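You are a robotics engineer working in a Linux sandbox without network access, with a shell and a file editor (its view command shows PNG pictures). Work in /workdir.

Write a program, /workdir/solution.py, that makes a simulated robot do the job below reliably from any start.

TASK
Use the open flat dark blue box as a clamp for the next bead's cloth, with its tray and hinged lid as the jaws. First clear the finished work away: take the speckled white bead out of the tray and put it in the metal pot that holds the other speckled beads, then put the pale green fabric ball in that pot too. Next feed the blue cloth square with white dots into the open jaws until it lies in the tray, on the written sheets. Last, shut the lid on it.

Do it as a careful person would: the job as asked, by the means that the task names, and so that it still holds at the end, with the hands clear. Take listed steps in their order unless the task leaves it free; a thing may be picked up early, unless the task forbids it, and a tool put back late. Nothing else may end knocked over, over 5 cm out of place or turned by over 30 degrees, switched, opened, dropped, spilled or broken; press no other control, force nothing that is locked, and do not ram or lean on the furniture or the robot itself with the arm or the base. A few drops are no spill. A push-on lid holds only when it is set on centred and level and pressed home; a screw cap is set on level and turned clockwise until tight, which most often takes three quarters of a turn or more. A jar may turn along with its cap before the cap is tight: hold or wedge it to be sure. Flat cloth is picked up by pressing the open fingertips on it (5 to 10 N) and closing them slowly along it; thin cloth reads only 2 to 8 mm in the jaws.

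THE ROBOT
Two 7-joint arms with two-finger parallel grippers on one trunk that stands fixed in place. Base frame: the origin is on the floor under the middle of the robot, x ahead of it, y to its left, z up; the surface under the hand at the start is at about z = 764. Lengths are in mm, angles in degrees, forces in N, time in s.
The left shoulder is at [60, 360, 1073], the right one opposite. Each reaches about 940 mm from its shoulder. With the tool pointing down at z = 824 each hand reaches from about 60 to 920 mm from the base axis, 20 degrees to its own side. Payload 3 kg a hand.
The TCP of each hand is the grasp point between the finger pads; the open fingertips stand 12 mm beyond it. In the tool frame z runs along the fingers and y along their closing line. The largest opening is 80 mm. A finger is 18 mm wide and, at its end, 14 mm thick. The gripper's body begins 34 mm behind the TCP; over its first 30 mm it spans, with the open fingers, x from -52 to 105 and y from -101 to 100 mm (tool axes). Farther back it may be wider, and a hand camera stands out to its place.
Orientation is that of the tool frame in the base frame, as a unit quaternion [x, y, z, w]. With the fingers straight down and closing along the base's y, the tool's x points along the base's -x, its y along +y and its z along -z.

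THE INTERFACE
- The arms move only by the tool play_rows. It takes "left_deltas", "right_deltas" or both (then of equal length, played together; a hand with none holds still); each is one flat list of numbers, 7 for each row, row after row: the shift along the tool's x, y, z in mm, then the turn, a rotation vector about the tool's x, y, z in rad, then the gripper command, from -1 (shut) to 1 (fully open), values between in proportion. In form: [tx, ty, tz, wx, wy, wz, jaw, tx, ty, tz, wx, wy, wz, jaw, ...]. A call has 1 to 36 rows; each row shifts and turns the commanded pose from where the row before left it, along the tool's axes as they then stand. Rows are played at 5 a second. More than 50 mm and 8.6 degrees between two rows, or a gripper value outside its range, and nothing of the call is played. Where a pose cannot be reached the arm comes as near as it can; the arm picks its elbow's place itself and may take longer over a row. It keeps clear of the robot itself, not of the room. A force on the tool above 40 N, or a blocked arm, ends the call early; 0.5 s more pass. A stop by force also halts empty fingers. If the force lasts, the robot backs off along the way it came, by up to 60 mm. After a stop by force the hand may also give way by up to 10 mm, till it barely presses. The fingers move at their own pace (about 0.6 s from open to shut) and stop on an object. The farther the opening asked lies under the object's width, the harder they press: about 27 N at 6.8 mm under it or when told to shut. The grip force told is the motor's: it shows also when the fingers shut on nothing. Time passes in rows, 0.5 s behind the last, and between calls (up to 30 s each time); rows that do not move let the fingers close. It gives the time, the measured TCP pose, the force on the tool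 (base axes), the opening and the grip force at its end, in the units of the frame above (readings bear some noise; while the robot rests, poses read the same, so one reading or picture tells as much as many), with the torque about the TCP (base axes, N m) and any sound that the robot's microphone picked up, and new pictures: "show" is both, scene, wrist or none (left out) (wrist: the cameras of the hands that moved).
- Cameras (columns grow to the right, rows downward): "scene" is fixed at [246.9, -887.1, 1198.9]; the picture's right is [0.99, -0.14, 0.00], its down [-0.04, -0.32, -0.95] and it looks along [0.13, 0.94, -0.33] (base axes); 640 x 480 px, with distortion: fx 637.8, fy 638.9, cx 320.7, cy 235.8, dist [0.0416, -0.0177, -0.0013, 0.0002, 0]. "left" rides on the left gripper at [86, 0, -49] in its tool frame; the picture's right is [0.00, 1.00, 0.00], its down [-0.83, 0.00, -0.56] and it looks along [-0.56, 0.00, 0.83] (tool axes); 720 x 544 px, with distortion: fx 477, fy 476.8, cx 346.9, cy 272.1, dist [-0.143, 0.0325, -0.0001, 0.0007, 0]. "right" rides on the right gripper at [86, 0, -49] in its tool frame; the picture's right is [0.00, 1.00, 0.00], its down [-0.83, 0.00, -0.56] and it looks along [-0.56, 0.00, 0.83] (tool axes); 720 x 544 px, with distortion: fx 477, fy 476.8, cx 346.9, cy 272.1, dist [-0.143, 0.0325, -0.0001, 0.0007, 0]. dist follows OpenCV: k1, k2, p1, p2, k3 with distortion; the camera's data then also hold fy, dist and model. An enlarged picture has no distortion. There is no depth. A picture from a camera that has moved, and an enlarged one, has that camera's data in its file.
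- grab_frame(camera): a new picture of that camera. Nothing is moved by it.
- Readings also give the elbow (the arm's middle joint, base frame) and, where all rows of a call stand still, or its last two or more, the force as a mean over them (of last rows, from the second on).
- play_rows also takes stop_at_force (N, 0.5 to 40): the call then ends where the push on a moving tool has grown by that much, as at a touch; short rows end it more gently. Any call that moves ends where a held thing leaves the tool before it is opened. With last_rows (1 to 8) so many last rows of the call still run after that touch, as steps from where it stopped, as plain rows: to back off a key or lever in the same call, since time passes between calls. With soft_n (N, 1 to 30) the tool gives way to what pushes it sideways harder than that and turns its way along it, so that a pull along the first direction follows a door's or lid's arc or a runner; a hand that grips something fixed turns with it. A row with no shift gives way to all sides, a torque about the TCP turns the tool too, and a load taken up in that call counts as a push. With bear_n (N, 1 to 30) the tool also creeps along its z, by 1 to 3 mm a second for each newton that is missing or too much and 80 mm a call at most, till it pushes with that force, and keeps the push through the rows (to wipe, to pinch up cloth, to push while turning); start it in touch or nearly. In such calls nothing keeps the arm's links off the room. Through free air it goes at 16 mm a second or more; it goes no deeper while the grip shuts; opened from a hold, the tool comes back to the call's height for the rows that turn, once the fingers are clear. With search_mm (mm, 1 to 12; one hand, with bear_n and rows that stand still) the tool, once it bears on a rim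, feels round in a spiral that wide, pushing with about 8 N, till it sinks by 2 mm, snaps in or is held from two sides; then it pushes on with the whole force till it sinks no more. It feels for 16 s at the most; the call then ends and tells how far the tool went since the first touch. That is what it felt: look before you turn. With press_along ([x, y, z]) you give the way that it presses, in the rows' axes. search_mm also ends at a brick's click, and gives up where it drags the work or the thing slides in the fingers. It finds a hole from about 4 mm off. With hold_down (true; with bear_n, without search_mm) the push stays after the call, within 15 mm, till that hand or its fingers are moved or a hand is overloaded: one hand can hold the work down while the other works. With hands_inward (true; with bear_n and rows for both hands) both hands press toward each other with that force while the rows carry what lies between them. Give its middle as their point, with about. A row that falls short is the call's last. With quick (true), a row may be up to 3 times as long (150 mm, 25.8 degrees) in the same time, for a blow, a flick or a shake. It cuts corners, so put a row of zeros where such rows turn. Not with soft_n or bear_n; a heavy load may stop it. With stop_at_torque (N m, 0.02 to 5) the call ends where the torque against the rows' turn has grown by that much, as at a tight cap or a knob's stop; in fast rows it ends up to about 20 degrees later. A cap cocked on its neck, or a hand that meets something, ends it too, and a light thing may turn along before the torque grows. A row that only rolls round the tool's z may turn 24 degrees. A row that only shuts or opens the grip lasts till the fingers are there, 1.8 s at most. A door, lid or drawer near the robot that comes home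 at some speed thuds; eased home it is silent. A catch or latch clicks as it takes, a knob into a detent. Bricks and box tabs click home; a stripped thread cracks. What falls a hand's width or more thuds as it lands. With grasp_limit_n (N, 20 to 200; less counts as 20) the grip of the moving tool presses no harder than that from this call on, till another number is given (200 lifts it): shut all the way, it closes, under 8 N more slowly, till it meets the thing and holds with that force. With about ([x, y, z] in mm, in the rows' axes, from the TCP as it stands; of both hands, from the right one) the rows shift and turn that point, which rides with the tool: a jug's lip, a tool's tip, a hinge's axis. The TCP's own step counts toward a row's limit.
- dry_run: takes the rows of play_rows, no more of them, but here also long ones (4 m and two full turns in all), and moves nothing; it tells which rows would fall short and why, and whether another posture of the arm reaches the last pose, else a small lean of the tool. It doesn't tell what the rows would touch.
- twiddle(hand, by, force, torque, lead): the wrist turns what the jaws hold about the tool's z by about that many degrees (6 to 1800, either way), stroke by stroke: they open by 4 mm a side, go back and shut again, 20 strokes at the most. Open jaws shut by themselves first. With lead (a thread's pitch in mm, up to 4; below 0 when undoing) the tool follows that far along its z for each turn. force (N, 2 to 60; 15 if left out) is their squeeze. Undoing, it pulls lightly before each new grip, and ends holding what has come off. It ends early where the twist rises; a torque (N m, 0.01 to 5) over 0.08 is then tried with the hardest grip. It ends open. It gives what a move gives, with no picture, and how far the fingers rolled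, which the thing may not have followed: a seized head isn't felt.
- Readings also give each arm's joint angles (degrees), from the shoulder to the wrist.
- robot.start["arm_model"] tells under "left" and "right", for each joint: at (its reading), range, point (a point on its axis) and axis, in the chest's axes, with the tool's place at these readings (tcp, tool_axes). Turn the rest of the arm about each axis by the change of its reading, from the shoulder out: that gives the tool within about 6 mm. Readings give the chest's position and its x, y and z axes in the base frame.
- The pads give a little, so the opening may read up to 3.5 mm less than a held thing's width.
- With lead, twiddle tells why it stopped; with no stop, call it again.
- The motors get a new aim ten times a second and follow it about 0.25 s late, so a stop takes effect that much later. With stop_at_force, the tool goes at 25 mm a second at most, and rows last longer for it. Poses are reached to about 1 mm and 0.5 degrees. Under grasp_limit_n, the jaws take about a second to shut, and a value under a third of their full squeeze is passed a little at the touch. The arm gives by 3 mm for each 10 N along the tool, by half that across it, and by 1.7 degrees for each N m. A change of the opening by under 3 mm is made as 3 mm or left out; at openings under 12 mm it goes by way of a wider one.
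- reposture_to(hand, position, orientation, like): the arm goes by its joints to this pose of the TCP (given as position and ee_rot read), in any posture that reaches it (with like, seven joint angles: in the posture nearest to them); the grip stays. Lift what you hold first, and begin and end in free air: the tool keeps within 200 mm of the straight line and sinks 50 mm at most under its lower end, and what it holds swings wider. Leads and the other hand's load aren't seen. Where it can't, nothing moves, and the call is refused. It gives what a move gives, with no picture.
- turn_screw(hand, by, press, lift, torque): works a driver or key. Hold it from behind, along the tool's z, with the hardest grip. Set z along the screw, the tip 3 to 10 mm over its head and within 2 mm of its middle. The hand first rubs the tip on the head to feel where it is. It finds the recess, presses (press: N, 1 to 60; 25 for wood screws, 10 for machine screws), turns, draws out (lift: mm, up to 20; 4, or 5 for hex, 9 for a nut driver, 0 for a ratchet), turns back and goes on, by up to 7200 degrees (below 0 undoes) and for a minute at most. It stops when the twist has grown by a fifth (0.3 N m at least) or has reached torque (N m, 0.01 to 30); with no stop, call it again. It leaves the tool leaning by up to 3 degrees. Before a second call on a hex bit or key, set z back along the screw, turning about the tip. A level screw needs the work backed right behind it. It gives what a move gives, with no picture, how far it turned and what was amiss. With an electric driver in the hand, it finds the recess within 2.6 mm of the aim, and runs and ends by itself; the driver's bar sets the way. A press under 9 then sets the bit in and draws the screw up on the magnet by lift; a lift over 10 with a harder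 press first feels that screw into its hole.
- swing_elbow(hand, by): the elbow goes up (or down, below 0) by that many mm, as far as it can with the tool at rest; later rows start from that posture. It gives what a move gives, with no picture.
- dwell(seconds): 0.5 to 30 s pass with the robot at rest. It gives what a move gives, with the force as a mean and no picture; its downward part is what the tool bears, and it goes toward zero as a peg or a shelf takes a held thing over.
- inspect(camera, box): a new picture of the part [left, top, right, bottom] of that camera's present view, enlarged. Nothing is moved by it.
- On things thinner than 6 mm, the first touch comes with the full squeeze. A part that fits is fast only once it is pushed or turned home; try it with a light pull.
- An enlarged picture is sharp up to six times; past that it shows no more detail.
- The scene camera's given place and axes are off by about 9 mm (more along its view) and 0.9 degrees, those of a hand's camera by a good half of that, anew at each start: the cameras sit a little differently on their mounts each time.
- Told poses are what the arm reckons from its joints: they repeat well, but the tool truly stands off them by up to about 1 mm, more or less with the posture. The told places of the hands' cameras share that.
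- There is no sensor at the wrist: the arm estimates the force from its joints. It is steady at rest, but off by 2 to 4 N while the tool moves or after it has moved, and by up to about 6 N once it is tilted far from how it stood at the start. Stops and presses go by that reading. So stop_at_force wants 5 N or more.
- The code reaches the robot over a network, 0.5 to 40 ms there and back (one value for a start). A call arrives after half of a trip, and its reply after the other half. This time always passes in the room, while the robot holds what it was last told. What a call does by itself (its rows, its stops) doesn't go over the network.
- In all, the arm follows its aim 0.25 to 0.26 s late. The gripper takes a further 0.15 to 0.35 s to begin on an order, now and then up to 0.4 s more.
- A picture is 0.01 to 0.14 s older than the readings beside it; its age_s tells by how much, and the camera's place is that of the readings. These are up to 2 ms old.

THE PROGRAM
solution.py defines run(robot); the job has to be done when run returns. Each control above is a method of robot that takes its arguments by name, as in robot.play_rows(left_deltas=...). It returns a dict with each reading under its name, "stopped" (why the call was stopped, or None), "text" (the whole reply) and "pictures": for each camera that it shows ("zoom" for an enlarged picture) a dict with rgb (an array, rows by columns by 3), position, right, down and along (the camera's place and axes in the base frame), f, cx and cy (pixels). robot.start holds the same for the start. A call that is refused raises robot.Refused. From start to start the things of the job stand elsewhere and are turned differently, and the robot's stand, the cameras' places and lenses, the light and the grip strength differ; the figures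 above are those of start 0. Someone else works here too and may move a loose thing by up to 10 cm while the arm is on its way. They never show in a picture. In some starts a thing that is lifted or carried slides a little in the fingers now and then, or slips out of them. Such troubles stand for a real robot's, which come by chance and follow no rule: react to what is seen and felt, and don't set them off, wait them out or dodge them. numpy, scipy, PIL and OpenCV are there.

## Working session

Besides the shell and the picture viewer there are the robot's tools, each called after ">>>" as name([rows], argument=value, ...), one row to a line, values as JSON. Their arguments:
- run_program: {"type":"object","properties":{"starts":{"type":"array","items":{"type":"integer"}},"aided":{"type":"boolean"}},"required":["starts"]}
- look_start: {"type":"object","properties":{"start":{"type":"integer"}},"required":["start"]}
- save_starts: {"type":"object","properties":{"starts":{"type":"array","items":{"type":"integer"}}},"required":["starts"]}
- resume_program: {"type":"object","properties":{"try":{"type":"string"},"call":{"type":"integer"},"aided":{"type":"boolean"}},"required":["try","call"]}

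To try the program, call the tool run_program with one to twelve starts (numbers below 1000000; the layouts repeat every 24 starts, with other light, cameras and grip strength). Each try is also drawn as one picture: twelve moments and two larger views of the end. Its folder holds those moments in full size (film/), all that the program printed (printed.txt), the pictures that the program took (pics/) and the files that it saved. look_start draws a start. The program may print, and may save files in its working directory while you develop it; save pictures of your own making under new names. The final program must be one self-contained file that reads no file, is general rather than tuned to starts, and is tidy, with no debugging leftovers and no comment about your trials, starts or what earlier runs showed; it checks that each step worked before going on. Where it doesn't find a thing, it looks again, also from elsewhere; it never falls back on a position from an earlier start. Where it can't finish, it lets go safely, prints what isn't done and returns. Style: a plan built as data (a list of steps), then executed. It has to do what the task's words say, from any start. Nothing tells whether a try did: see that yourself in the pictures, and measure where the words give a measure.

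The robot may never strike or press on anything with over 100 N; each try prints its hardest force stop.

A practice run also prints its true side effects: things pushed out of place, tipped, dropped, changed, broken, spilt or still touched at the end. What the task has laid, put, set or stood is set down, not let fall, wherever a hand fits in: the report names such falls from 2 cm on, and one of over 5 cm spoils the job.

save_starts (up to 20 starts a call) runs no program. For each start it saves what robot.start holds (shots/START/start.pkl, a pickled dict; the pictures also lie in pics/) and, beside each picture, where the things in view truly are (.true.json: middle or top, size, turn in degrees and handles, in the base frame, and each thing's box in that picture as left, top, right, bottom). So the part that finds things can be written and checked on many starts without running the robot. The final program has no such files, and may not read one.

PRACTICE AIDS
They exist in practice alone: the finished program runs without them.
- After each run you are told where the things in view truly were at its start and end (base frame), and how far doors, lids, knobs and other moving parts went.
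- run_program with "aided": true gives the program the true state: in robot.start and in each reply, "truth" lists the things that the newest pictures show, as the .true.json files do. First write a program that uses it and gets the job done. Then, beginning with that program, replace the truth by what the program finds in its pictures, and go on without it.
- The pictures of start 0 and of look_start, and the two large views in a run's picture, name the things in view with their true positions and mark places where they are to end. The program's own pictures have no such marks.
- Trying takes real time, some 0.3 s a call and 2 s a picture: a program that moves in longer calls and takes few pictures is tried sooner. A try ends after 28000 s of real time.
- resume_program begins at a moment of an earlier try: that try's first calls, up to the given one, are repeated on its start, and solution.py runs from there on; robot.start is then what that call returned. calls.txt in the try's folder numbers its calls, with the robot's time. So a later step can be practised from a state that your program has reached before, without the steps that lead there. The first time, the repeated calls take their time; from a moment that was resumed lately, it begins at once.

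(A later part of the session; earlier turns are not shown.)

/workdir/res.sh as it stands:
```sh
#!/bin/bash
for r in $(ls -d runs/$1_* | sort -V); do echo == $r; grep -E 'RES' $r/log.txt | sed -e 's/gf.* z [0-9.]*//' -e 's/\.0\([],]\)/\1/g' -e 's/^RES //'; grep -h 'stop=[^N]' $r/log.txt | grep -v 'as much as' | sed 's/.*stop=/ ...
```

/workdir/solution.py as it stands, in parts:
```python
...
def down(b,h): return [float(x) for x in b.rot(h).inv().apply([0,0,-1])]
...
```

>>> run_program(starts=[3,27,51,75], aided=true)

```text
start 3: the program ran to its end; ended at 109 s after 76 calls; force stops 0; side effects: none; picture: runs/015_start3/film.png
truly, at the start (base frame, mm): finished fabric bead middle [388.0, 41.0, 777.0], turned -91.0 degrees; pot of finished beads middle [330.0, -231.0, 790.0], turned 144.0 degrees; fabric ball middle [655.0, -69.0, 781.0], turned -90.0 degrees; patchwork square middle [370.0, 290.0, 760.0], its own corners [[311.0, 341.0, 760.0], [319.0, 231.0, 760.0], [429.0, 239.0, 760.0], [421.0, 349.0, 760.0]], 100% lying open; flat box for recipe sheets middle [410.0, 70.0, 766.0], turned -90.0 degrees; lid of the recipe box middle [502.0, 70.0, 837.0], turned to 110.0 degrees (shut 0.0, open 110.0); glass-headed pin middle [761.0, 183.0, 809.0], turned -47.0 degrees; glass-headed pin middle [752.0, 166.0, 808.0], turned 4.0 degrees; glass-headed pin middle [779.0, 191.0, 808.0], turned -99.0 degrees; scrap bowl middle [740.0, 355.0, 782.0], turned -90.0 degrees; bail of the small aluminium pot middle [775.0, -256.0, 828.0], turned to -0.0 degrees (shut 0.0, open 165.0); long darning needle middle [762.0, 149.0, 817.0], turned 56.0 degrees; glass-headed pin middle [793.0, 178.0, 809.0], turned -150.0 degrees; glass-headed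 pin middle [781.0, 149.0, 809.0], turned 107.0 degrees; threaded needle middle [654.0, -78.0, 787.0], turned 83.0 degrees; glass-headed pin middle [797.0, 159.0, 808.0], turned 159.0 degrees
truly, at the end (base frame, mm): finished fabric bead middle [388.0, 41.0, 777.0], turned -91.0 degrees; pot of finished beads middle [330.0, -231.0, 790.0], turned 144.0 degrees; fabric ball middle [655.0, -69.0, 781.0], turned -90.0 degrees; patchwork square middle [374.0, 292.0, 763.0], its own corners [[352.0, 303.0, 760.0], [337.0, 256.0, 760.0], [397.0, 255.0, 760.0], [402.0, 335.0, 764.0]], 37% lying open; flat box for recipe sheets middle [410.0, 70.0, 766.0], turned -90.0 degrees; lid of the recipe box middle [502.0, 70.0, 837.0], turned to 110.0 degrees (shut 0.0, open 110.0); recipe sheet middle [410.0, 70.0, 764.0], its own corners [[351.0, 134.0, 764.0], [354.0, 4.0, 764.0], [469.0, 6.0, 764.0], [466.0, 136.0, 764.0]], 100% lying open; recipe sheet middle [410.0, 70.0, 764.0], its own corners [[354.0, 136.0, 764.0], [351.0, 6.0, 764.0], [466.0, 4.0, 764.0], [469.0, 134.0, 764.0]], 100% lying open
truly, parts that move: lid of the recipe box turns from 0 (shut) to 110 (open) degrees: 110 at the start, 110 to 110 on the way, 110 at the end; bail of the small aluminium pot turns from 0 (shut) to 165 (open) degrees: -0 at the start, -0 to -0 on the way, -0 at the end; craft scale tare button slides from 0 (shut) to 2 (open) mm: -0 at the start, -0 to -0 on the way, -0 at the end

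start 27: the program ran to its end; ended at 120 s after 76 calls; force stops 0; side effects: none; picture: runs/015_start27/film.png
truly, at the start (base frame, mm): finished fabric bead middle [388.0, 41.0, 777.0], turned -91.0 degrees; pot of finished beads middle [330.0, -231.0, 790.0], turned 144.0 degrees; fabric ball middle [655.0, -69.0, 781.0], turned -90.0 degrees; patchwork square middle [370.0, 290.0, 760.0], its own corners [[311.0, 341.0, 760.0], [319.0, 231.0, 760.0], [429.0, 239.0, 760.0], [421.0, 349.0, 760.0]], 100% lying open; flat box for recipe sheets middle [410.0, 70.0, 766.0], turned -90.0 degrees; lid of the recipe box middle [502.0, 70.0, 837.0], turned to 110.0 degrees (shut 0.0, open 110.0); bail of the small aluminium pot middle [775.0, -256.0, 828.0], turned to -0.0 degrees (shut 0.0, open 165.0); threaded needle middle [654.0, -78.0, 787.0], turned 83.0 degrees; leather thimble middle [666.0, -125.0, 772.0], turned -82.0 degrees; glass-headed pin middle [761.0, 183.0, 809.0], turned -47.0 degrees; small aluminium pot middle [771.0, -205.0, 796.0], turned -85.0 degrees; glass-headed pin middle [752.0, 166.0, 808.0], turned 4.0 degrees; fabric scrap middle [681.0, -169.0, 766.0], its own corners [[677.0, -168.0, 766.0], [677.0, -172.0, 766.0], [686.0, -169.0, 766.0], [682.0, -165.0, 766.0]], 100% lying open; fabric scrap middle [688.0, -164.0, 766.0], its own corners [[685.0, -160.0, 766.0], [685.0, -169.0, 766.0], [690.0, -168.0, 766.0], [692.0, -159.0, 766.0]], 100% lying open; fabric scrap middle [680.0, -176.0, 766.0], its own corners [[677.0, -171.0, 766.0], [675.0, -181.0, 766.0], [682.0, -184.0, 766.0], [685.0, -170.0, 767.0]], 100% lying open; fabric scrap middle [698.0, -158.0, 766.0], its own corners [[693.0, -157.0, 766.0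], [693.0, -162.0, 766.0], [703.0, -162.0, 766.0], [702.0, -152.0, 766.0]], 100% lying open
truly, at the end (base frame, mm): finished fabric bead middle [388.0, 41.0, 777.0], turned -91.0 degrees; pot of finished beads middle [330.0, -231.0, 790.0], turned 144.0 degrees; fabric ball middle [655.0, -69.0, 781.0], turned -90.0 degrees; patchwork square middle [367.0, 296.0, 761.0], its own corners [[320.0, 314.0, 760.0], [367.0, 266.0, 760.0], [393.0, 261.0, 760.0], [385.0, 331.0, 765.0]], 36% lying open; flat box for recipe sheets middle [410.0, 70.0, 766.0], turned -90.0 degrees; lid of the recipe box middle [502.0, 70.0, 837.0], turned to 110.0 degrees (shut 0.0, open 110.0); recipe sheet middle [410.0, 70.0, 764.0], its own corners [[351.0, 134.0, 764.0], [354.0, 4.0, 764.0], [469.0, 6.0, 764.0], [466.0, 136.0, 764.0]], 100% lying open; recipe sheet middle [410.0, 70.0, 764.0], its own corners [[354.0, 136.0, 764.0], [351.0, 6.0, 764.0], [466.0, 4.0, 764.0], [469.0, 134.0, 764.0]], 100% lying open
truly, parts that move: lid of the recipe box turns from 0 (shut) to 110 (open) degrees: 110 at the start, 110 to 110 on the way, 110 at the end; bail of the small aluminium pot turns from 0 (shut) to 165 (open) degrees: -0 at the start, -0 to -0 on the way, -0 at the end; craft scale tare button slides from 0 (shut) to 2 (open) mm: -0 at the start, -0 to -0 on the way, -0 at the end

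start 51: the program ran to its end; ended at 124 s after 76 calls; force stops 0; side effects: none; picture: runs/015_start51/film.png
truly, at the start (base frame, mm): finished fabric bead middle [388.0, 41.0, 777.0], turned -91.0 degrees; pot of finished beads middle [330.0, -231.0, 790.0], turned 144.0 degrees; fabric ball middle [655.0, -69.0, 781.0], turned -90.0 degrees; patchwork square middle [370.0, 290.0, 760.0], its own corners [[311.0, 341.0, 760.0], [319.0, 231.0, 760.0], [429.0, 239.0, 760.0], [421.0, 349.0, 760.0]], 100% lying open; flat box for recipe sheets middle [410.0, 70.0, 766.0], turned -90.0 degrees; lid of the recipe box middle [502.0, 70.0, 837.0], turned to 110.0 degrees (shut 0.0, open 110.0); threaded needle middle [654.0, -78.0, 787.0], turned 83.0 degrees; leather thimble middle [666.0, -125.0, 772.0], turned -82.0 degrees; stray fabric scrap middle [634.0, -109.0, 766.0], its own corners [[628.0, -95.0, 766.0], [627.0, -117.0, 766.0], [639.0, -118.0, 766.0], [640.0, -107.0, 766.0]], 100% lying open; fabric scrap middle [681.0, -169.0, 766.0], its own corners [[677.0, -168.0, 766.0], [677.0, -172.0, 766.0], [686.0, -169.0, 766.0], [682.0, -165.0, 766.0]], 100% lying open; fabric scrap middle [680.0, -176.0, 766.0], its own corners [[677.0, -171.0, 766.0], [675.0, -181.0, 766.0], [682.0, -184.0, 766.0], [685.0, -170.0, 767.0]], 100% lying open; fabric scrap middle [688.0, -164.0, 766.0], its own corners [[685.0, -160.0, 766.0], [685.0, -169.0, 766.0], [690.0, -168.0, 766.0], [692.0, -159.0, 766.0]], 100% lying open; bail of the small aluminium pot middle [775.0, -256.0, 828.0], turned to -0.0 degrees (shut 0.0, open 165.0); fabric scrap middle [685.0, -181.0, 766.0], its own corners [[683.0, -177.0, 767.0], [681.0, -185.0, 766.0], [687.0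, -186.0, 766.0], [689.0, -177.0, 766.0]], 100% lying open; fabric scrap middle [698.0, -158.0, 766.0], its own corners [[693.0, -157.0, 766.0], [693.0, -162.0, 766.0], [703.0, -162.0, 766.0], [702.0, -152.0, 766.0]], 100% lying open; fabric scrap middle [695.0, -174.0, 766.0], its own corners [[686.0, -169.0, 767.0], [684.0, -178.0, 766.0], [703.0, -179.0, 766.0], [709.0, -170.0, 766.0]], 100% lying open
truly, at the end (base frame, mm): finished fabric bead middle [388.0, 41.0, 777.0], turned -91.0 degrees; pot of finished beads middle [330.0, -231.0, 790.0], turned 144.0 degrees; fabric ball middle [655.0, -69.0, 781.0], turned -90.0 degrees; patchwork square middle [368.0, 290.0, 761.0], its own corners [[345.0, 321.0, 771.0], [346.0, 259.0, 760.0], [399.0, 275.0, 765.0], [371.0, 318.0, 760.0]], 24% lying open; flat box for recipe sheets middle [410.0, 70.0, 766.0], turned -90.0 degrees; lid of the recipe box middle [502.0, 70.0, 837.0], turned to 110.0 degrees (shut 0.0, open 110.0); recipe sheet middle [410.0, 70.0, 764.0], its own corners [[351.0, 134.0, 764.0], [354.0, 4.0, 764.0], [469.0, 6.0, 764.0], [466.0, 136.0, 764.0]], 100% lying open; recipe sheet middle [410.0, 70.0, 764.0], its own corners [[354.0, 136.0, 764.0], [351.0, 6.0, 764.0], [466.0, 4.0, 764.0], [469.0, 134.0, 764.0]], 100% lying open
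truly, parts that move: lid of the recipe box turns from 0 (shut) to 110 (open) degrees: 110 at the start, 110 to 110 on the way, 110 at the end; bail of the small aluminium pot turns from 0 (shut) to 165 (open) degrees: -0 at the start, -0 to -0 on the way, -0 at the end; craft scale tare button slides from 0 (shut) to 2 (open) mm: -0 at the start, -0 to -0 on the way, -0 at the end

start 75: the program ran to its end; ended at 132 s after 76 calls; force stops 0; side effects: none; picture: runs/015_start75/film.png
truly, at the start (base frame, mm): finished fabric bead middle [388.0, 41.0, 777.0], turned -91.0 degrees; pot of finished beads middle [330.0, -231.0, 790.0], turned 144.0 degrees; fabric ball middle [655.0, -70.0, 781.0], turned -90.0 degrees; patchwork square middle [370.0, 290.0, 760.0], its own corners [[311.0, 341.0, 760.0], [319.0, 231.0, 760.0], [429.0, 239.0, 760.0], [421.0, 349.0, 760.0]], 100% lying open; flat box for recipe sheets middle [410.0, 70.0, 766.0], turned -90.0 degrees; lid of the recipe box middle [502.0, 70.0, 837.0], turned to 110.0 degrees (shut 0.0, open 110.0); scrap bowl middle [740.0, 355.0, 782.0], turned -90.0 degrees; sewing box lid middle [641.0, -381.0, 813.0], turned to -0.0 degrees (shut 0.0, open 93.0); finished fabric bead middle [705.0, 477.0, 773.0], turned -90.0 degrees; bail of the small aluminium pot middle [775.0, -256.0, 828.0], turned to -0.0 degrees (shut 0.0, open 165.0); glass-headed pin middle [761.0, 183.0, 809.0], turned -47.0 degrees; glass-headed pin middle [752.0, 166.0, 808.0], turned 4.0 degrees; top drawer of the notions chest middle [681.0, -560.0, 945.0], slid to 0.0 (shut 0.0, open 140.0); glass-headed pin middle [779.0, 191.0, 808.0], turned -99.0 degrees; craft scale tare button middle [674.0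, 580.0, 779.0], slid to -0.0 (shut 0.0, open 2.0); long darning needle middle [762.0, 149.0, 817.0], turned 56.0 degrees
truly, at the end (base frame, mm): pot of finished beads middle [330.0, -231.0, 790.0], turned 144.0 degrees; fabric ball middle [655.0, -70.0, 781.0], turned -90.0 degrees; patchwork square middle [365.0, 280.0, 761.0], its own corners [[346.0, 311.0, 760.0], [344.0, 246.0, 767.0], [412.0, 263.0, 760.0], [366.0, 312.0, 760.0]], 33% lying open; flat box for recipe sheets middle [410.0, 70.0, 766.0], turned -90.0 degrees; lid of the recipe box middle [502.0, 70.0, 837.0], turned to 110.0 degrees (shut 0.0, open 110.0); recipe sheet middle [410.0, 70.0, 764.0], its own corners [[351.0, 134.0, 764.0], [354.0, 4.0, 764.0], [469.0, 6.0, 764.0], [466.0, 136.0, 764.0]], 100% lying open; recipe sheet middle [410.0, 70.0, 764.0], its own corners [[354.0, 136.0, 764.0], [351.0, 6.0, 764.0], [466.0, 4.0, 764.0], [469.0, 134.0, 764.0]], 100% lying open
truly, parts that move: lid of the recipe box turns from 0 (shut) to 110 (open) degrees: 110 at the start, 110 to 110 on the way, 110 at the end; sewing box lid turns from 0 (shut) to 93 (open) degrees: -0 at the start, -0 to -0 on the way, -0 at the end; bail of the small aluminium pot turns from 0 (shut) to 165 (open) degrees: -0 at the start, -0 to -0 on the way, -0 at the end; top drawer of the notions chest slides from 0 (shut) to 140 (open) mm: 0 at the start, 0 to 0 on the way, 0 at the end; craft scale tare button slides from 0 (shut) to 2 (open) mm: -0 at the start, -0 to -0 on the way, -0 at the end
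```

```bash
cd /workdir && ./res.sh 015
```

```text
== runs/015_start3
edge0 d=30 was=1.0 [(1.6, 0.99, 770.0), (1.6, 0.99, 770.0), (1.6, 0.99, 770.0), (1.6, 0.99, 770.0)]
edge1 d=37 was=0.98 [(1.6, 0.72, 774.0), (1.6, 0.72, 774.0), (1.6, 0.72, 773.0), (1.6, 0.72, 774.0)]
edge2 d=44 was=0.73 [(1.9, 0.59, 774.0), (1.9, 0.57, 774.0), (1.9, 0.57, 775.0), (1.9, 0.58, 776.0)]
edge3 d=51 was=0.58 [(1.9, 0.46, 773.0), (1.9, 0.39, 773.0), (1.9, 0.37, 773.0), (1.9, 0.36, 773.0)]
== runs/015_start27
edge0 d=51 was=1.0 [(1.5, 0.82, 766.0), (1.8, 0.81, 767.0), (1.8, 0.81, 767.0), (1.8, 0.8, 766.0)]
edge1 d=30 was=0.8 [(1.8, 0.7, 772.0), (1.8, 0.7, 772.0), (1.8, 0.7, 772.0), (1.8, 0.7, 772.0)]
edge2 d=37 was=0.7 [(1.8, 0.62, 770.0), (2.1, 0.55, 771.0), (1.8, 0.52, 772.0), (1.8, 0.5, 772.0)]
edge3 d=44 was=0.51 [(1.8, 0.43, 770.0), (2.1, 0.39, 769.0), (2.4, 0.38, 766.0), (2.1, 0.37, 767.0)]
== runs/015_start51
edge0 d=44 was=1.0 [(1.8, 0.86, 769.0), (1.8, 0.86, 768.0), (1.8, 0.86, 767.0), (1.8, 0.86, 768.0)]
edge1 d=51 was=0.86 [(0, 0.57, 769.0), (0, 0.57, 769.0), (0, 0.53, 769.0), (0, 0.54, 769.0)]
edge2 d=30 was=0.55 [(2.2, 0.44, 774.0), (2, 0.42, 775.0), (2.2, 0.4, 770.0), (2, 0.39, 769.0)]
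edge3 d=37 was=0.4 [(2, 0.3, 771.0), (2, 0.27, 771.0), (2, 0.23, 771.0), (2, 0.23, 770.0)]
== runs/015_start75
edge0 d=37 was=1.0 [(1.9, 0.87, 775.0), (1.9, 0.86, 775.0), (1.9, 0.86, 775.0), (1.9, 0.85, 775.0)]
edge1 d=44 was=0.87 [(1.5, 0.63, 773.0), (1.9, 0.62, 773.0), (1.9, 0.6, 773.0), (1.9, 0.59, 774.0)]
edge2 d=51 was=0.58 [(2.2, 0.49, 769.0), (2.2, 0.43, 771.0), (2.6, 0.41, 769.0), (3, 0.39, 769.0)]
edge3 d=30 was=0.42 [(1.5, 0.32, 770.0), (1.5, 0.32, 770.0), (1.9, 0.31, 771.0), (1.9, 0.31, 771.0)]
```

```bash
cd /workdir && cat > dev/m1_motion.py <<'E'
import cv2
import numpy as np
from scipy.optimize import least_squares
from scipy.spatial.transform import Rotation

UP = np.array([0.0, 0.0, 1.0])
TIP = 12.0                  # the fingertips stand this far beyond the TCP
WRIST_RANGE = (238, 690)    # shoulder-to-wrist distances at which the arm is at ease
SHOULDERS = {"left": np.array([60.0, 360, 1073]), "right": np.array([60.0, -360, 1073])}


class Trouble(Exception):
    """A step did not go as meant; it may be tried again."""


def turn(axis, degrees):
    return Rotation.from_rotvec(np.radians(degrees) * np.asarray(axis, float))


def tool(yaw=0.0, tilt=0.0):
    """Fingers down, turned by yaw; a tilt makes the hand's camera look more steeply down."""
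    return turn(UP, yaw) * Rotation.from_quat([0, 1, 0, 0]) * turn([0, 1, 0], tilt)


def at(point, z):
    return np.array([point[0], point[1], z], float)


def heading(degrees):
    return turn(UP, degrees).apply([1.0, 0, 0])


def bearing(vector):
    return np.degrees(np.arctan2(vector[1], vector[0]))


def apart(a, b):
    """Distance as seen from above."""
    return np.hypot(a[0] - b[0], a[1] - b[1])


class Arm:
    """Moves one hand through poses in the base frame."""

    def __init__(self, robot, hand):
        self.robot, self.hand, self.reading = robot, hand, robot.start
        self.shoulder = SHOULDERS[hand]
        self.jaw = self.gap

    @property
    def position(self):
        return np.array(self.reading[self.hand + "_position"], float)

    @property
    def rotation(self):
        return Rotation.from_quat(self.reading[self.hand + "_ee_rot"])

    @property
    def gap(self):
        return self.reading[self.hand + "_finger_gap"]

    def outward(self, point):
        return bearing(np.asarray(point) - self.shoulder)

    def at_ease(self, point, rotation):
        along = rotation.apply(UP)
        flange = np.asarray(point) - 207 * along - self.shoulder
        across = flange - (flange @ along) * along
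        wrist = flange - 88 * across / np.linalg.norm(across)
        return WRIST_RANGE[0] <= np.linalg.norm(wrist) <= WRIST_RANGE[1]

    def leaned(self, point, rotation):
        """The pose, leaning to or from the shoulder as little as the arm's reach asks."""
        for lean in sorted(range(-40, 41), key=abs):
            candidate = turn(heading(self.outward(point) + 90), lean) * rotation
            if self.at_ease(point, candidate):
                return np.array(point, float), candidate
        raise Trouble(f"{np.round(point)} is out of reach")

    def play(self, rows, **options):
        """Plays the rows and returns why they were stopped, or None."""
        for first in range(0, len(rows), 36):
            deltas = np.ravel(rows[first:first + 36]).tolist()
            self.reading = self.robot.play_rows(**{self.hand + "_deltas": deltas}, **options)
            if self.reading["stopped"]:
                break
        return self.reading["stopped"]

    def rows(self, poses, step):
        point, rotation, rows = self.position, self.rotation, []
        for goal, goal_rotation in poses:
            goal_rotation = rotation if goal_rotation is None else goal_rotation
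            shift, twist = goal - point, (rotation.inv() * goal_rotation).as_rotvec()
            count = int(max(np.linalg.norm(shift) / step, np.linalg.norm(twist) / 0.14)) + 1
            for i in range(count):
                axes = rotation * Rotation.from_rotvec(twist * i / count)
                rows.append([*axes.inv().apply(shift / count), *twist / count, self.command])
            point, rotation = goal, goal_rotation
        return rows

    @property
    def command(self):
        return float(np.clip(self.jaw / 40 - 1, -1, 1))

    def move(self, *poses, step=40, jaw=None, **options):
        """Goes through (point, rotation) poses; a rotation of None keeps the one before."""
        self.jaw = self.jaw if jaw is None else jaw
        stopped = self.play(self.rows(poses, step), **options)
        if stopped or np.linalg.norm(self.position - poses[-1][0]) > 10:
            raise Trouble(stopped or f"{np.round(poses[-1][0])} was not reached")

    def rise(self, z, step=40, jaw=None):
        if self.position[2] < z - 1:
            self.move(self.leaned(at(self.position, z), self.rotation), step=step, jaw=jaw)

    def feel(self, point, step=4, force=5):
        """Goes slowly toward the point; tells whether it touched something on the way."""
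        return bool(self.play(self.rows([(point, None)], step), stop_at_force=force))

    def grip(self, jaw, rows=2, **options):
        self.jaw = jaw
        return self.play([[0, 0, 0, 0, 0, 0, self.command]] * rows, **options)

    def pressing(self, force):
        return {"bear_n": force, "press_along": self.rotation.inv().apply(-UP).tolist()}
E
cat > dev/d1.py <<'E'
import pickle, os, builtins
_LOG=open('log.txt','w')
def print(*a): builtins.print(*a,file=_LOG); _LOG.flush()
np.set_printoptions(precision=1,suppress=True)
BEAD,POT,BALL,CLOTH,BOX,LID='finished fabric bead','pot of finished beads','fabric ball','patchwork square','flat box for recipe sheets','lid of the recipe box'
TR={}
def note(rep):
    for t in rep.get('truth') or []:
        if t['name']==BEAD and BEAD in TR and np.linalg.norm(np.array(t['centre'])-TR[BEAD]['centre'])>10: continue
        TR[t['name']]=t
def T(n): return np.array(TR[n]['centre'],float)
def snap(arm,name):
    rep=arm.robot.grab_frame(camera=arm.hand); note(rep)
    p=dict(rep['pictures'][arm.hand]); p['rgb']=cv2.imencode('.png',p['rgb'])[1]
    pickle.dump({'pic':p,'truth':dict(TR),'all':rep.get('truth'),'pos':arm.position,'quat':arm.rotation.as_quat(),'gap':arm.gap},open(name+'.pkl','wb'))
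    print(name,arm.position,arm.reading['right_joint angles'])
def viewpose(arm,target,yaw=0,height=200,tilt=20):
    R=tool(yaw,tilt); ray=R.apply([-0.42,0,0.907]); cam=R.apply([86,0,-49])
    eye=np.array(target)+ray*(height+cam[2])/ray[2]
    return arm.leaned(eye-cam,R)
SURVEY=[((400,-280,1080),0,20),((520,-180,1080),60,10),((560,-20,1080),0,0),((400,100,1060),0,20),((470,200,1080),90,5)]
def run(robot):
    note(robot.start)
    L,A=Arm(robot,'left'),Arm(robot,'right')
    L.move((np.array([350,600,1100.]),tool()))
    for i,(p,yaw,tilt) in enumerate(SURVEY):
        A.move(A.leaned(p,tool(yaw,tilt))); snap(A,f'survey{i}')
    bead,pot,ball,box,c=T(BEAD),T(POT),T(BALL),T(BOX),T(CLOTH); Y=box[1]
    A.move(viewpose(A,box,0)); snap(A,'box')
    A.move((at(bead,850),tool(30)),jaw=56); snap(A,'beadhover')
    A.move((at(bead,781),None),step=15); A.grip(0,grasp_limit_n=20); print('RES bead',A.gap)
    def topot(name,z,open_to):
        A.rise(z,25); yaw=A.outward(pot)
        p,R=viewpose(A,at(pot,800),yaw,z-800+30); A.move((at(p,max(p[2],z)),R)); snap(A,name+'pot')
        A.move(A.leaned(at(pot,z),tool(yaw)),A.leaned(at(pot,845),tool(yaw))); snap(A,name+'low')
        A.feel(at(pot,778)); print('RES put',A.position); A.grip(open_to); A.move((at(pot,860),None),step=20)
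        A.move(viewpose(A,at(pot,800),yaw,160),jaw=80); snap(A,name+'done')
    topot('bead',900,34)
    A.rise(980); A.move(viewpose(A,ball,45,200,10)); snap(A,'ball')
    A.move((at(ball,940),tool(90)),(at(ball,860),None),jaw=64); snap(A,'ballhover')
    A.move((at(ball,786),None),step=15); A.grip(0,grasp_limit_n=20); print('RES ball',A.gap)
    topot('ball',950,44)
    A.move(viewpose(A,box,0)); snap(A,'box2')
    A.move(viewpose(A,c,0,160,10)); snap(A,'cloth')
    d=31;g=41; p=c+turn(UP,4).apply([0,-55+d-g/2,0])
    A.move((at(p,850),tool(4)),jaw=g); snap(A,'clothhover')
    A.move((at(p,782),None)); A.feel(at(p,766),2); A.grip(g,4,**A.pressing(9)); z=A.position[2]
    A.grip(0,2,grasp_limit_n=200,**A.pressing(9)); print('RES pinch',A.gap,z)
    if A.gap>0.8:
        x=box[0]+3; H=z+58
        A.move((at(p+[0,-12,0],H),None),step=8); snap(A,'lifted')
        A.move((np.array([x,Y+120,H]),tool()),(np.array([x,Y+15,H]),None),step=12); snap(A,'over')
        A.move((np.array([x,Y-31,z+9]),None),step=10); snap(A,'laid')
        A.grip(16); A.rise(z+40,8)
    A.rise(900,jaw=80); A.move(viewpose(A,box,0)); snap(A,'box3'); t=TR[CLOTH]; print('RES cloth',t['centre'],t['own_corners'],t['top_z'],t['lies_open'])
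    H=np.array(TR[LID]['pivot'])
    def lp(th,g,s):
        E=H+140*np.array([-np.cos(np.radians(th)),0,np.sin(np.radians(th))]); R=turn([0,1,0],-np.clip(90-th,0,30))*tool(90)
        return E-R.apply([0,g/2,12-s]),R
    A.move(lp(110,0,-45),jaw=40); snap(A,'lidhover'); A.move(lp(110,0,16),step=10)
    A.move(*[lp(th,20,17) for th in np.arange(105,54,-5)],jaw=20); snap(A,'lid55'); A.grip(70)
    A.move(*[lp(th,70,np.interp(th,[6,40],[10,15])) for th in np.arange(40,5,-4)])
    A.move((A.position+[-20,0,0],None),step=3); A.move((A.position+[-15,0,40],None),(at(box,900),tool(45)),viewpose(A,box,0),jaw=80); snap(A,'shut')
E
cat dev/m1_motion.py dev/d1.py > solution.py
```

```text
(no output)
```

>>> run_program(starts=[0,2,6], aided=true)

```text
start 0: the program ran to its end; ended at 100 s after 75 calls; force stops 0; side effects: none; picture: runs/016_start0/film.png
truly, at the start (base frame, mm): finished fabric bead middle [388.0, 141.0, 777.0], turned -91.0 degrees; pot of finished beads middle [271.0, -281.0, 790.0], turned -91.0 degrees; fabric ball middle [655.0, 31.0, 781.0], turned -90.0 degrees; patchwork square middle [370.0, 390.0, 760.0], its own corners [[311.0, 441.0, 760.0], [319.0, 331.0, 760.0], [429.0, 339.0, 760.0], [421.0, 449.0, 760.0]], 100% lying open; flat box for recipe sheets middle [410.0, 170.0, 766.0], turned -90.0 degrees; lid of the recipe box middle [502.0, 170.0, 837.0], turned to 110.0 degrees (shut 0.0, open 110.0); sewing box lid middle [642.0, -281.0, 813.0], turned to -0.0 degrees (shut 0.0, open 93.0); bail of the small aluminium pot middle [775.0, -156.0, 828.0], turned to -0.0 degrees (shut 0.0, open 165.0); fabric scrap middle [680.0, -76.0, 766.0], its own corners [[677.0, -71.0, 766.0], [675.0, -81.0, 766.0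], [682.0, -84.0, 766.0], [685.0, -70.0, 767.0]], 100% lying open; stray fabric scrap middle [634.0, -9.0, 766.0], its own corners [[628.0, 5.0, 766.0], [627.0, -17.0, 766.0], [639.0, -18.0, 766.0], [640.0, -7.0, 766.0]], 100% lying open; leather thimble middle [666.0, -25.0, 772.0], turned -82.0 degrees; fabric scrap middle [685.0, -81.0, 766.0], its own corners [[683.0, -77.0, 767.0], [681.0, -85.0, 766.0], [687.0, -86.0, 766.0], [689.0, -77.0, 766.0]], 100% lying open; fabric scrap middle [681.0, -69.0, 766.0], its own corners [[677.0, -68.0, 766.0], [677.0, -72.0, 766.0], [686.0, -69.0, 766.0], [682.0, -65.0, 766.0]], 100% lying open; fabric scrap middle [688.0, -64.0, 766.0], its own corners [[685.0, -60.0, 766.0], [685.0, -69.0, 766.0], [690.0, -68.0, 766.0], [692.0, -59.0, 766.0]], 100% lying open; fabric scrap middle [698.0, -86.0, 766.0], its own corners [[692.0, -81.0, 766.0], [699.0, -90.0, 766.0], [702.0, -91.0, 766.0], [700.0, -83.0, 766.0]], 100% lying open; fabric scrap middle [695.0, -74.0, 766.0], its own corners [[686.0, -69.0, 767.0], [684.0, -78.0, 766.0], [703.0, -79.0, 766.0], [709.0, -70.0, 766.0]], 100% lying open
truly, at the end (base frame, mm): finished fabric bead middle [277.0, -261.0, 787.0], turned -177.0 degrees; pot of finished beads middle [273.0, -280.0, 790.0], turned -92.0 degrees; fabric ball middle [256.0, -285.0, 800.0], turned -168.0 degrees; patchwork square middle [412.0, 166.0, 766.0], its own corners [[353.0, 212.0, 765.0], [378.0, 108.0, 765.0], [466.0, 128.0, 765.0], [462.0, 221.0, 765.0]], 90% lying open; flat box for recipe sheets middle [411.0, 170.0, 766.0], turned -90.0 degrees; lid of the recipe box middle [409.0, 170.0, 773.0], turned to -0.0 degrees (shut 0.0, open 110.0); recipe sheet middle [411.0, 170.0, 764.0],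 its own corners [[352.0, 234.0, 764.0], [354.0, 104.0, 764.0], [469.0, 106.0, 764.0], [467.0, 236.0, 764.0]], 100% lying open; recipe sheet middle [411.0, 170.0, 764.0], its own corners [[354.0, 236.0, 764.0], [352.0, 106.0, 764.0], [467.0, 104.0, 764.0], [469.0, 234.0, 764.0]], 100% lying open; frosted craft mat middle [685.0, 101.0, 765.0], turned -90.0 degrees; stray fabric scrap middle [634.0, -9.0, 766.0], its own corners [[628.0, 5.0, 766.0], [627.0, -17.0, 766.0], [639.0, -18.0, 766.0], [640.0, -7.0, 766.0]], 100% lying open; stray fabric scrap middle [710.0, 76.0, 766.0], its own corners [[699.0, 81.0, 766.0], [696.0, 75.0, 766.0], [728.0, 70.0, 766.0], [717.0, 80.0, 766.0]], 100% lying open; leather thimble middle [666.0, -25.0, 772.0], turned -82.0 degrees; thread spool middle [757.0, 119.0, 791.0], turned 134.0 degrees; stray fabric scrap middle [733.0, 9.0, 766.0], its own corners [[727.0, 11.0, 766.0], [732.0, 4.0, 766.0], [739.0, 7.0, 767.0], [735.0, 17.0, 766.0]], 100% lying open; fabric scrap middle [702.0, -37.0, 766.0], its own corners [[699.0, -30.0, 766.0], [698.0, -42.0, 766.0], [708.0, -40.0, 766.0], [708.0, -40.0, 766.0]], 100% lying open; pincushion middle [775.0, 268.0, 788.0], turned -90.0 degrees
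truly, parts that move: lid of the recipe box turns from 0 (shut) to 110 (open) degrees: 110 at the start, -0 to 110 on the way, -0 at the end; sewing box lid turns from 0 (shut) to 93 (open) degrees: -0 at the start, -0 to -0 on the way, -0 at the end; bail of the small aluminium pot turns from 0 (shut) to 165 (open) degrees: -0 at the start, -0 to -0 on the way, -0 at the end; bail of the pot of finished beads turns from 0 (shut) to 165 (open) degrees: -0 at the start, -0 to -0 on the way, -0 at the end; top drawer of the notions chest slides from 0 (shut) to 140 (open) mm: 0 at the start, 0 to 0 on the way, 0 at the end; second drawer of the notions chest slides from 0 (shut) to 140 (open) mm: 0 at the start, 0 to 0 on the way, 0 at the end; craft scale tare button slides from 0 (shut) to 2 (open) mm: -0 at the start, -0 to -0 on the way, -0 at the end

start 2: the program ran to its end; ended at 102 s after 75 calls; force stops 0; side effects: none; picture: runs/016_start2/film.png
truly, at the start (base frame, mm): finished fabric bead middle [388.0, 91.0, 777.0], turned -91.0 degrees; pot of finished beads middle [385.0, -292.0, 790.0], turned -155.0 degrees; fabric ball middle [655.0, -19.0, 781.0], turned -90.0 degrees; patchwork square middle [370.0, 340.0, 760.0], its own corners [[311.0, 391.0, 760.0], [319.0, 281.0, 760.0], [429.0, 289.0, 760.0], [421.0, 399.0, 760.0]], 100% lying open; flat box for recipe sheets middle [410.0, 120.0, 766.0], turned -90.0 degrees; lid of the recipe box middle [502.0, 120.0, 837.0], turned to 110.0 degrees (shut 0.0, open 110.0); bail of the small aluminium pot middle [775.0, -206.0, 828.0], turned to -0.0 degrees (shut 0.0, open 165.0); threaded needle middle [654.0, -28.0, 787.0], turned 83.0 degrees; small aluminium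 pot middle [771.0, -155.0, 796.0], turned -85.0 degrees; leather thimble middle [666.0, -75.0, 772.0], turned -82.0 degrees; thread cone middle [775.0, -157.0, 787.0], turned -135.0 degrees; fabric scrap middle [681.0, -119.0, 766.0], its own corners [[677.0, -118.0, 766.0], [677.0, -122.0, 766.0], [686.0, -119.0, 766.0], [682.0, -115.0, 766.0]], 100% lying open; fabric scrap middle [680.0, -126.0, 766.0], its own corners [[677.0, -121.0, 766.0], [675.0, -131.0, 766.0], [682.0, -134.0, 766.0], [685.0, -120.0, 767.0]], 100% lying open; fabric scrap middle [688.0, -114.0, 766.0], its own corners [[685.0, -110.0, 766.0], [685.0, -119.0, 766.0], [690.0, -118.0, 766.0], [692.0, -109.0, 766.0]], 100% lying open; fabric scrap middle [685.0, -131.0, 766.0], its own corners [[683.0, -127.0, 767.0], [681.0, -135.0, 766.0], [687.0, -136.0, 766.0], [689.0, -127.0, 766.0]], 100% lying open; fabric scrap middle [695.0, -124.0, 766.0], its own corners [[686.0, -119.0, 767.0], [684.0, -128.0, 766.0], [703.0, -129.0, 766.0], [709.0, -120.0, 766.0]], 100% lying open
truly, at the end (base frame, mm): finished fabric bead middle [415.0, -286.0, 796.0], turned -70.0 degrees; pot of finished beads middle [385.0, -292.0, 790.0], turned -155.0 degrees; fabric ball middle [386.0, -291.0, 804.0], turned -168.0 degrees; patchwork square middle [411.0, 116.0, 766.0], its own corners [[351.0, 161.0, 765.0], [377.0, 56.0, 765.0], [462.0, 70.0, 765.0], [460.0, 173.0, 765.0]], 93% lying open; flat box for recipe sheets middle [411.0, 121.0, 766.0], turned -90.0 degrees; lid of the recipe box middle [409.0, 121.0, 773.0], turned to -0.0 degrees (shut 0.0, open 110.0); recipe sheet middle [411.0, 120.0, 764.0], its own corners [[352.0, 184.0, 764.0], [354.0, 54.0, 764.0], [469.0, 56.0, 764.0], [467.0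, 186.0, 764.0]], 100% lying open; recipe sheet middle [411.0, 120.0, 764.0], its own corners [[354.0, 186.0, 764.0], [352.0, 57.0, 764.0], [467.0, 54.0, 764.0], [469.0, 184.0, 764.0]], 100% lying open; frosted craft mat middle [685.0, 51.0, 765.0], turned -90.0 degrees; stray fabric scrap middle [634.0, -59.0, 766.0], its own corners [[628.0, -45.0, 766.0], [627.0, -67.0, 766.0], [639.0, -68.0, 766.0], [640.0, -57.0, 766.0]], 100% lying open; stray fabric scrap middle [710.0, 26.0, 766.0], its own corners [[699.0, 31.0, 766.0], [696.0, 25.0, 766.0], [728.0, 20.0, 766.0], [717.0, 30.0, 766.0]], 100% lying open; leather thimble middle [666.0, -75.0, 772.0], turned -82.0 degrees; thread spool middle [757.0, 69.0, 791.0], turned 134.0 degrees; stray fabric scrap middle [733.0, -41.0, 766.0], its own corners [[727.0, -39.0, 766.0], [732.0, -46.0, 766.0], [739.0, -43.0, 767.0], [735.0, -33.0, 766.0]], 100% lying open; fabric scrap middle [702.0, -87.0, 766.0], its own corners [[699.0, -80.0, 766.0], [698.0, -92.0, 766.0], [708.0, -90.0, 766.0], [708.0, -90.0, 766.0]], 100% lying open; pincushion middle [775.0, 218.0, 788.0], turned -90.0 degrees
truly, parts that move: lid of the recipe box turns from 0 (shut) to 110 (open) degrees: 110 at the start, -0 to 110 on the way, -0 at the end; bail of the small aluminium pot turns from 0 (shut) to 165 (open) degrees: -0 at the start, -0 to -0 on the way, -0 at the end; bail of the pot of finished beads turns from 0 (shut) to 165 (open) degrees: -0 at the start, -0 to -0 on the way, -0 at the end; sewing box lid turns from 0 (shut) to 93 (open) degrees: -0 at the start, -0 to -0 on the way, -0 at the end; top drawer of the notions chest slides from 0 (shut) to 140 (open) mm: 0 at the start, 0 to 0 on the way, 0 at the end; second drawer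 of the notions chest slides from 0 (shut) to 140 (open) mm: 0 at the start, 0 to 0 on the way, 0 at the end; third drawer of the notions chest slides from 0 (shut) to 140 (open) mm: 0 at the start, 0 to 0 on the way, 0 at the end; craft scale tare button slides from 0 (shut) to 2 (open) mm: -0 at the start, -0 to -0 on the way, -0 at the end

start 6: the program ran to its end; ended at 97 s after 75 calls; force stops 0; side effects: none; picture: runs/016_start6/film.png
truly, at the start (base frame, mm): finished fabric bead middle [388.0, 91.0, 777.0], turned -91.0 degrees; pot of finished beads middle [344.0, -88.0, 790.0], turned -162.0 degrees; fabric ball middle [655.0, -19.0, 781.0], turned -90.0 degrees; patchwork square middle [370.0, 340.0, 760.0], its own corners [[311.0, 391.0, 760.0], [319.0, 281.0, 760.0], [429.0, 289.0, 760.0], [421.0, 399.0, 760.0]], 100% lying open; flat box for recipe sheets middle [410.0, 120.0, 766.0], turned -90.0 degrees; lid of the recipe box middle [502.0, 120.0, 837.0], turned to 110.0 degrees (shut 0.0, open 110.0); glass-headed pin middle [761.0, 233.0, 809.0], turned -47.0 degrees; glass-headed pin middle [752.0, 216.0, 808.0], turned 4.0 degrees; scrap bowl middle [740.0, 405.0, 782.0], turned -90.0 degrees; glass-headed pin middle [779.0, 241.0, 808.0], turned -99.0 degrees; long darning needle middle [762.0, 199.0, 817.0], turned 56.0 degrees; glass-headed pin middle [793.0, 228.0, 809.0], turned -150.0 degrees; glass-headed pin middle [781.0, 199.0, 809.0], turned 107.0 degrees; bail of the small aluminium pot middle [775.0, -206.0, 828.0], turned to -0.0 degrees (shut 0.0, open 165.0); glass-headed pin middle [797.0, 209.0, 808.0], turned 159.0 degrees; pincushion middle [775.0, 218.0, 788.0], turned -90.0 degrees
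truly, at the end (base frame, mm): finished fabric bead middle [370.0, -84.0, 793.0], turned -61.0 degrees; pot of finished beads middle [344.0, -88.0, 790.0], turned -162.0 degrees; fabric ball middle [336.0, -91.0, 797.0], turned -127.0 degrees; flat box for recipe sheets middle [410.0, 119.0, 766.0], turned -90.0 degrees; lid of the recipe box middle [409.0, 119.0, 773.0], turned to -0.0 degrees (shut 0.0, open 110.0); finished fabric bead middle [371.0, -65.0, 776.0], turned 116.0 degrees; finished fabric bead middle [340.0, -59.0, 777.0], turned 98.0 degrees; finished fabric bead middle [352.0, -82.0, 776.0], turned 95.0 degrees; finished fabric bead middle [376.0, -102.0, 777.0], turned 64.0 degrees; finished fabric bead middle [318.0, -77.0, 777.0], turned 98.0 degrees; bail of the pot of finished beads middle [296.0, -103.0, 822.0], turned to -0.0 degrees (shut 0.0, open 165.0); frosted craft mat middle [684.0, 51.0, 765.0], turned -90.0 degrees; finished fabric bead middle [348.0, -116.0, 777.0], turned 98.0 degrees; finished fabric bead middle [321.0, -106.0, 777.0], turned 96.0 degrees; stray fabric scrap middle [634.0, -59.0, 766.0], its own corners [[628.0, -45.0, 766.0], [627.0, -67.0, 766.0], [639.0, -68.0, 766.0], [640.0, -57.0, 766.0]], 100% lying open; stray fabric scrap middle [710.0, 26.0, 766.0], its own corners [[699.0, 31.0, 766.0], [696.0, 25.0, 766.0], [728.0, 20.0, 766.0], [717.0, 30.0, 766.0]], 100% lying open
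truly, parts that move: lid of the recipe box turns from 0 (shut) to 110 (open) degrees: 110 at the start, -0 to 110 on the way, -0 at the end; bail of the small aluminium pot turns from 0 (shut) to 165 (open) degrees: -0 at the start, -0 to -0 on the way, -0 at the end; bail of the pot of finished beads turns from 0 (shut) to 165 (open) degrees: -0 at the start, -0 to -0 on the way, -0 at the end; sewing box lid turns from 0 (shut) to 93 (open) degrees: -0 at the start, -0 to -0 on the way, -0 at the end; top drawer of the notions chest slides from 0 (shut) to 140 (open) mm: 0 at the start, 0 to 0 on the way, 0 at the end; second drawer of the notions chest slides from 0 (shut) to 140 (open) mm: 0 at the start, 0 to 0 on the way, 0 at the end; third drawer of the notions chest slides from 0 (shut) to 140 (open) mm: 0 at the start, 0 to 0 on the way, 0 at the end; craft scale tare button slides from 0 (shut) to 2 (open) mm: -0 at the start, -0 to -0 on the way, -0 at the end
```

```bash
cd /workdir && ./res.sh 016; grep -v RES runs/016_start0/log.txt
```

```text
== runs/016_start0
bead 19.6
put [ 271.2 -280.8  804.1]
ball 25.5
put [ 271.7 -281.3  809.1]
pinch 1.8 772.5
cloth [412, 165, 766] [[352, 211, 765], [380, 108, 765], [465, 126, 765], [462, 221, 765]] 779.0 0.89
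== runs/016_start2
bead 18.9
put [ 385.8 -292.   804.8]
ball 27.4
put [ 385.7 -291.3  808.2]
pinch 1.6 773.1
cloth [411, 115, 766] [[350, 160, 765], [378, 56, 765], [464, 75, 765], [460, 172, 765]] 776.0 0.91
== runs/016_start6
bead 18.8
put [344.1 -87.9 805.7]
ball 24.0
put [344.3 -88.1 805.9]
pinch 1.8 773.4
cloth [412, 117, 766] [[354, 166, 765], [372, 59, 765], [463, 74, 765], [464, 172, 765]] 777.0 0.92
survey0 [ 400.1 -279.7 1080. ] [15.3, -23.0, -3.8, 138.6, 2.6, 83.7, 11.3]
survey1 [ 520.2 -180.3 1080.6] [24.1, -4.8, -0.6, 121.3, -6.5, 71.8, -34.0]
survey2 [ 559.9  -19.5 1079.7] [30.0, 9.5, 4.5, 105.1, -0.6, 65.5, 35.0]
survey3 [ 399.1   98.9 1059.5] [36.9, 12.6, 12.9, 102.9, 12.4, 78.3, 45.6]
survey4 [ 471.3  200.6 1080.1] [39.0, 31.4, 21.6, 74.0, -13.8, 80.9, -29.4]
box [450.  168.6 966.4] [42.0, 33.0, 9.4, 86.1, 10.7, 74.6, 46.7]
beadhover [387.7 141.9 850.3] [47.5, 27.3, 9.4, 116.6, -6.8, 36.5, 31.0]
beadpot [ 313.4 -264.4  930.4] [25.0, -23.9, -4.6, 163.8, -2.0, 60.0, 2.0]
beadlow [ 271.2 -281.7  845.1] [24.9, -10.0, -4.9, 168.9, -1.3, 48.2, 0.9]
beaddone [ 311.9 -264.9  959.7] [23.9, -28.2, -3.4, 161.9, -1.6, 66.3, 1.5]
ball [659.3  35.9 981.6] [31.5, 43.8, 3.8, 64.8, -4.3, 81.8, -9.6]
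ballhover [655.5  31.3 858.6] [25.8, 43.4, 9.3, 86.8, -8.1, 50.2, -52.2]
ballpot [ 311.5 -266.3  980.7] [18.2, -31.1, 2.4, 160.6, 1.0, 70.4, -1.1]
balllow [ 270.7 -281.   844.7] [17.6, -9.8, 3.2, 168.9, 0.8, 48.0, -0.7]
balldone [ 311.5 -265.9  960.1] [17.5, -28.5, 3.2, 162.1, 1.4, 66.4, -0.9]
box2 [450.7 170.6 965.6] [36.1, 34.2, 17.1, 85.6, 6.3, 74.3, 49.0]
cloth [387.3 389.8 920.6] [56.1, 55.2, 14.6, 60.9, -2.5, 52.4, 63.2]
clothhover [372.9 345.6 848.9] [60.5, 57.3, 9.0, 62.9, -8.9, 60.3, 65.8]
lifted [372.7 332.1 823.4] [59.9, 56.4, 8.7, 68.6, -8.8, 55.3, 65.6]
over [412.8 184.2 831.3] [49.8, 36.1, 7.7, 104.5, -7.2, 39.8, 61.8]
laid [412.9 139.2 781.6] [47.9, 37.1, 6.7, 112.3, -8.0, 30.9, 60.3]
box3 [450.5 169.6 966.2] [39.0, 33.4, 13.4, 86.0, 8.1, 74.2, 47.9]
lidhover [524.4 170.5 959.9] [30.9, 35.9, 22.6, 86.3, -14.4, 60.8, -33.7]
lid55 [408.1 169.9 887.7] [53.8, 25.6, 6.3, 115.4, -54.5, 35.7, 13.5]
shut [449.6 169.4 965.8] [38.2, 33.5, 14.3, 86.2, 7.9, 74.1, 47.9]
```

```bash
cd /workdir && cat > dev/ds.py <<'E'
import pickle,cv2,numpy as np,glob
np.set_printoptions(precision=1,suppress=True,linewidth=170)
def load(run,name):
    d=pickle.load(open(f'{run}/{name}.pkl','rb')); d['pic']['rgb']=cv2.imdecode(d['pic']['rgb'],1); return d
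def sheet(ims,cols,sc,out='/workdir/v/a.png',labels=None):
    ims=[cv2.resize(np.ascontiguousarray(i if i.ndim==3 else np.dstack([i]*3)).astype(np.uint8),None,fx=sc,fy=sc,interpolation=cv2.INTER_AREA) for i in ims]
    H=max(i.shape[0] for i in ims);W=max(i.shape[1] for i in ims);rows=(len(ims)+cols-1)//cols
    M=np.zeros((rows*H,cols*W,3),np.uint8)
    for k,i in enumerate(ims):
        r,c=divmod(k,cols); M[r*H:r*H+i.shape[0],c*W:c*W+i.shape[1]]=i
        if labels: cv2.putText(M,str(labels[k]),(c*W+3,r*H+12),0,0.42,(255,255,0),1)
    cv2.imwrite(out,M[...,::-1])
E
cd dev && python3 -c "
from ds import *
N=['survey0','survey1','survey2','survey3','survey4','box','beadhover','beadpot','beadlow','beaddone','ball','ballhover','ballpot','balldone','cloth','clothhover','over','box3','lidhover','shut']
sheet([load('../runs/016_start0',n)['pic']['rgb'] for n in N],5,0.42,labels=N)"
```

```text
(no output)
```

View /workdir/v/a.png

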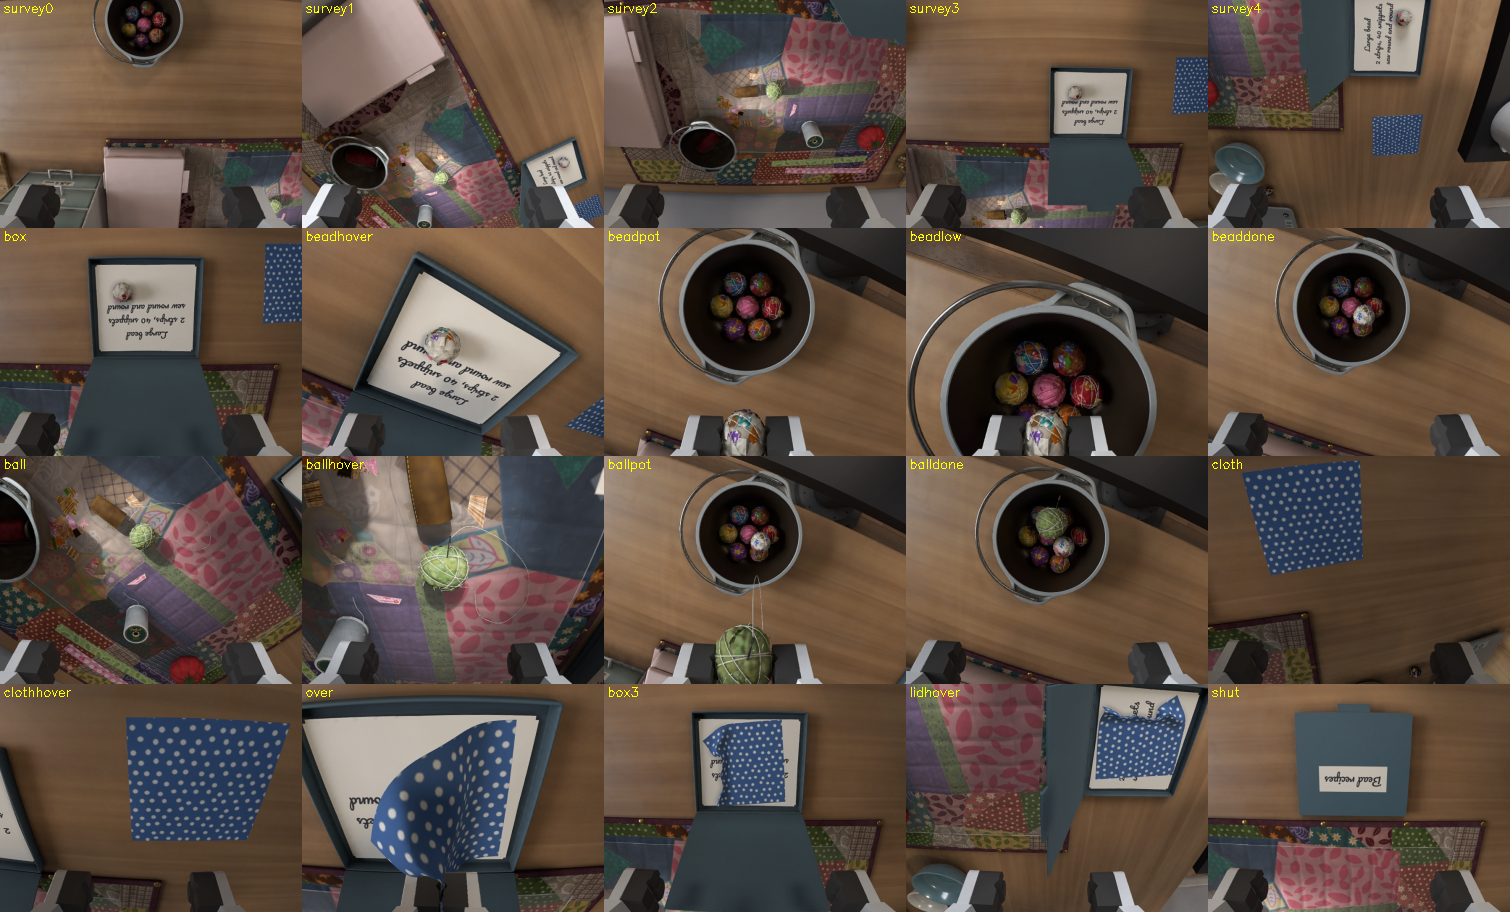

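```bash
cd /workdir && sed -i 's/^SURVEY=.*/SURVEY=[((345,-280,1080),0,22),((540,-220,1080),45,10),((540,20,1080),0,5),((370,90,1070),0,22),((470,200,1080),90,5)]/' dev/d1.py && cat dev/m1_motion.py dev/d1.py > solution.py
```

```text
(no output)
```

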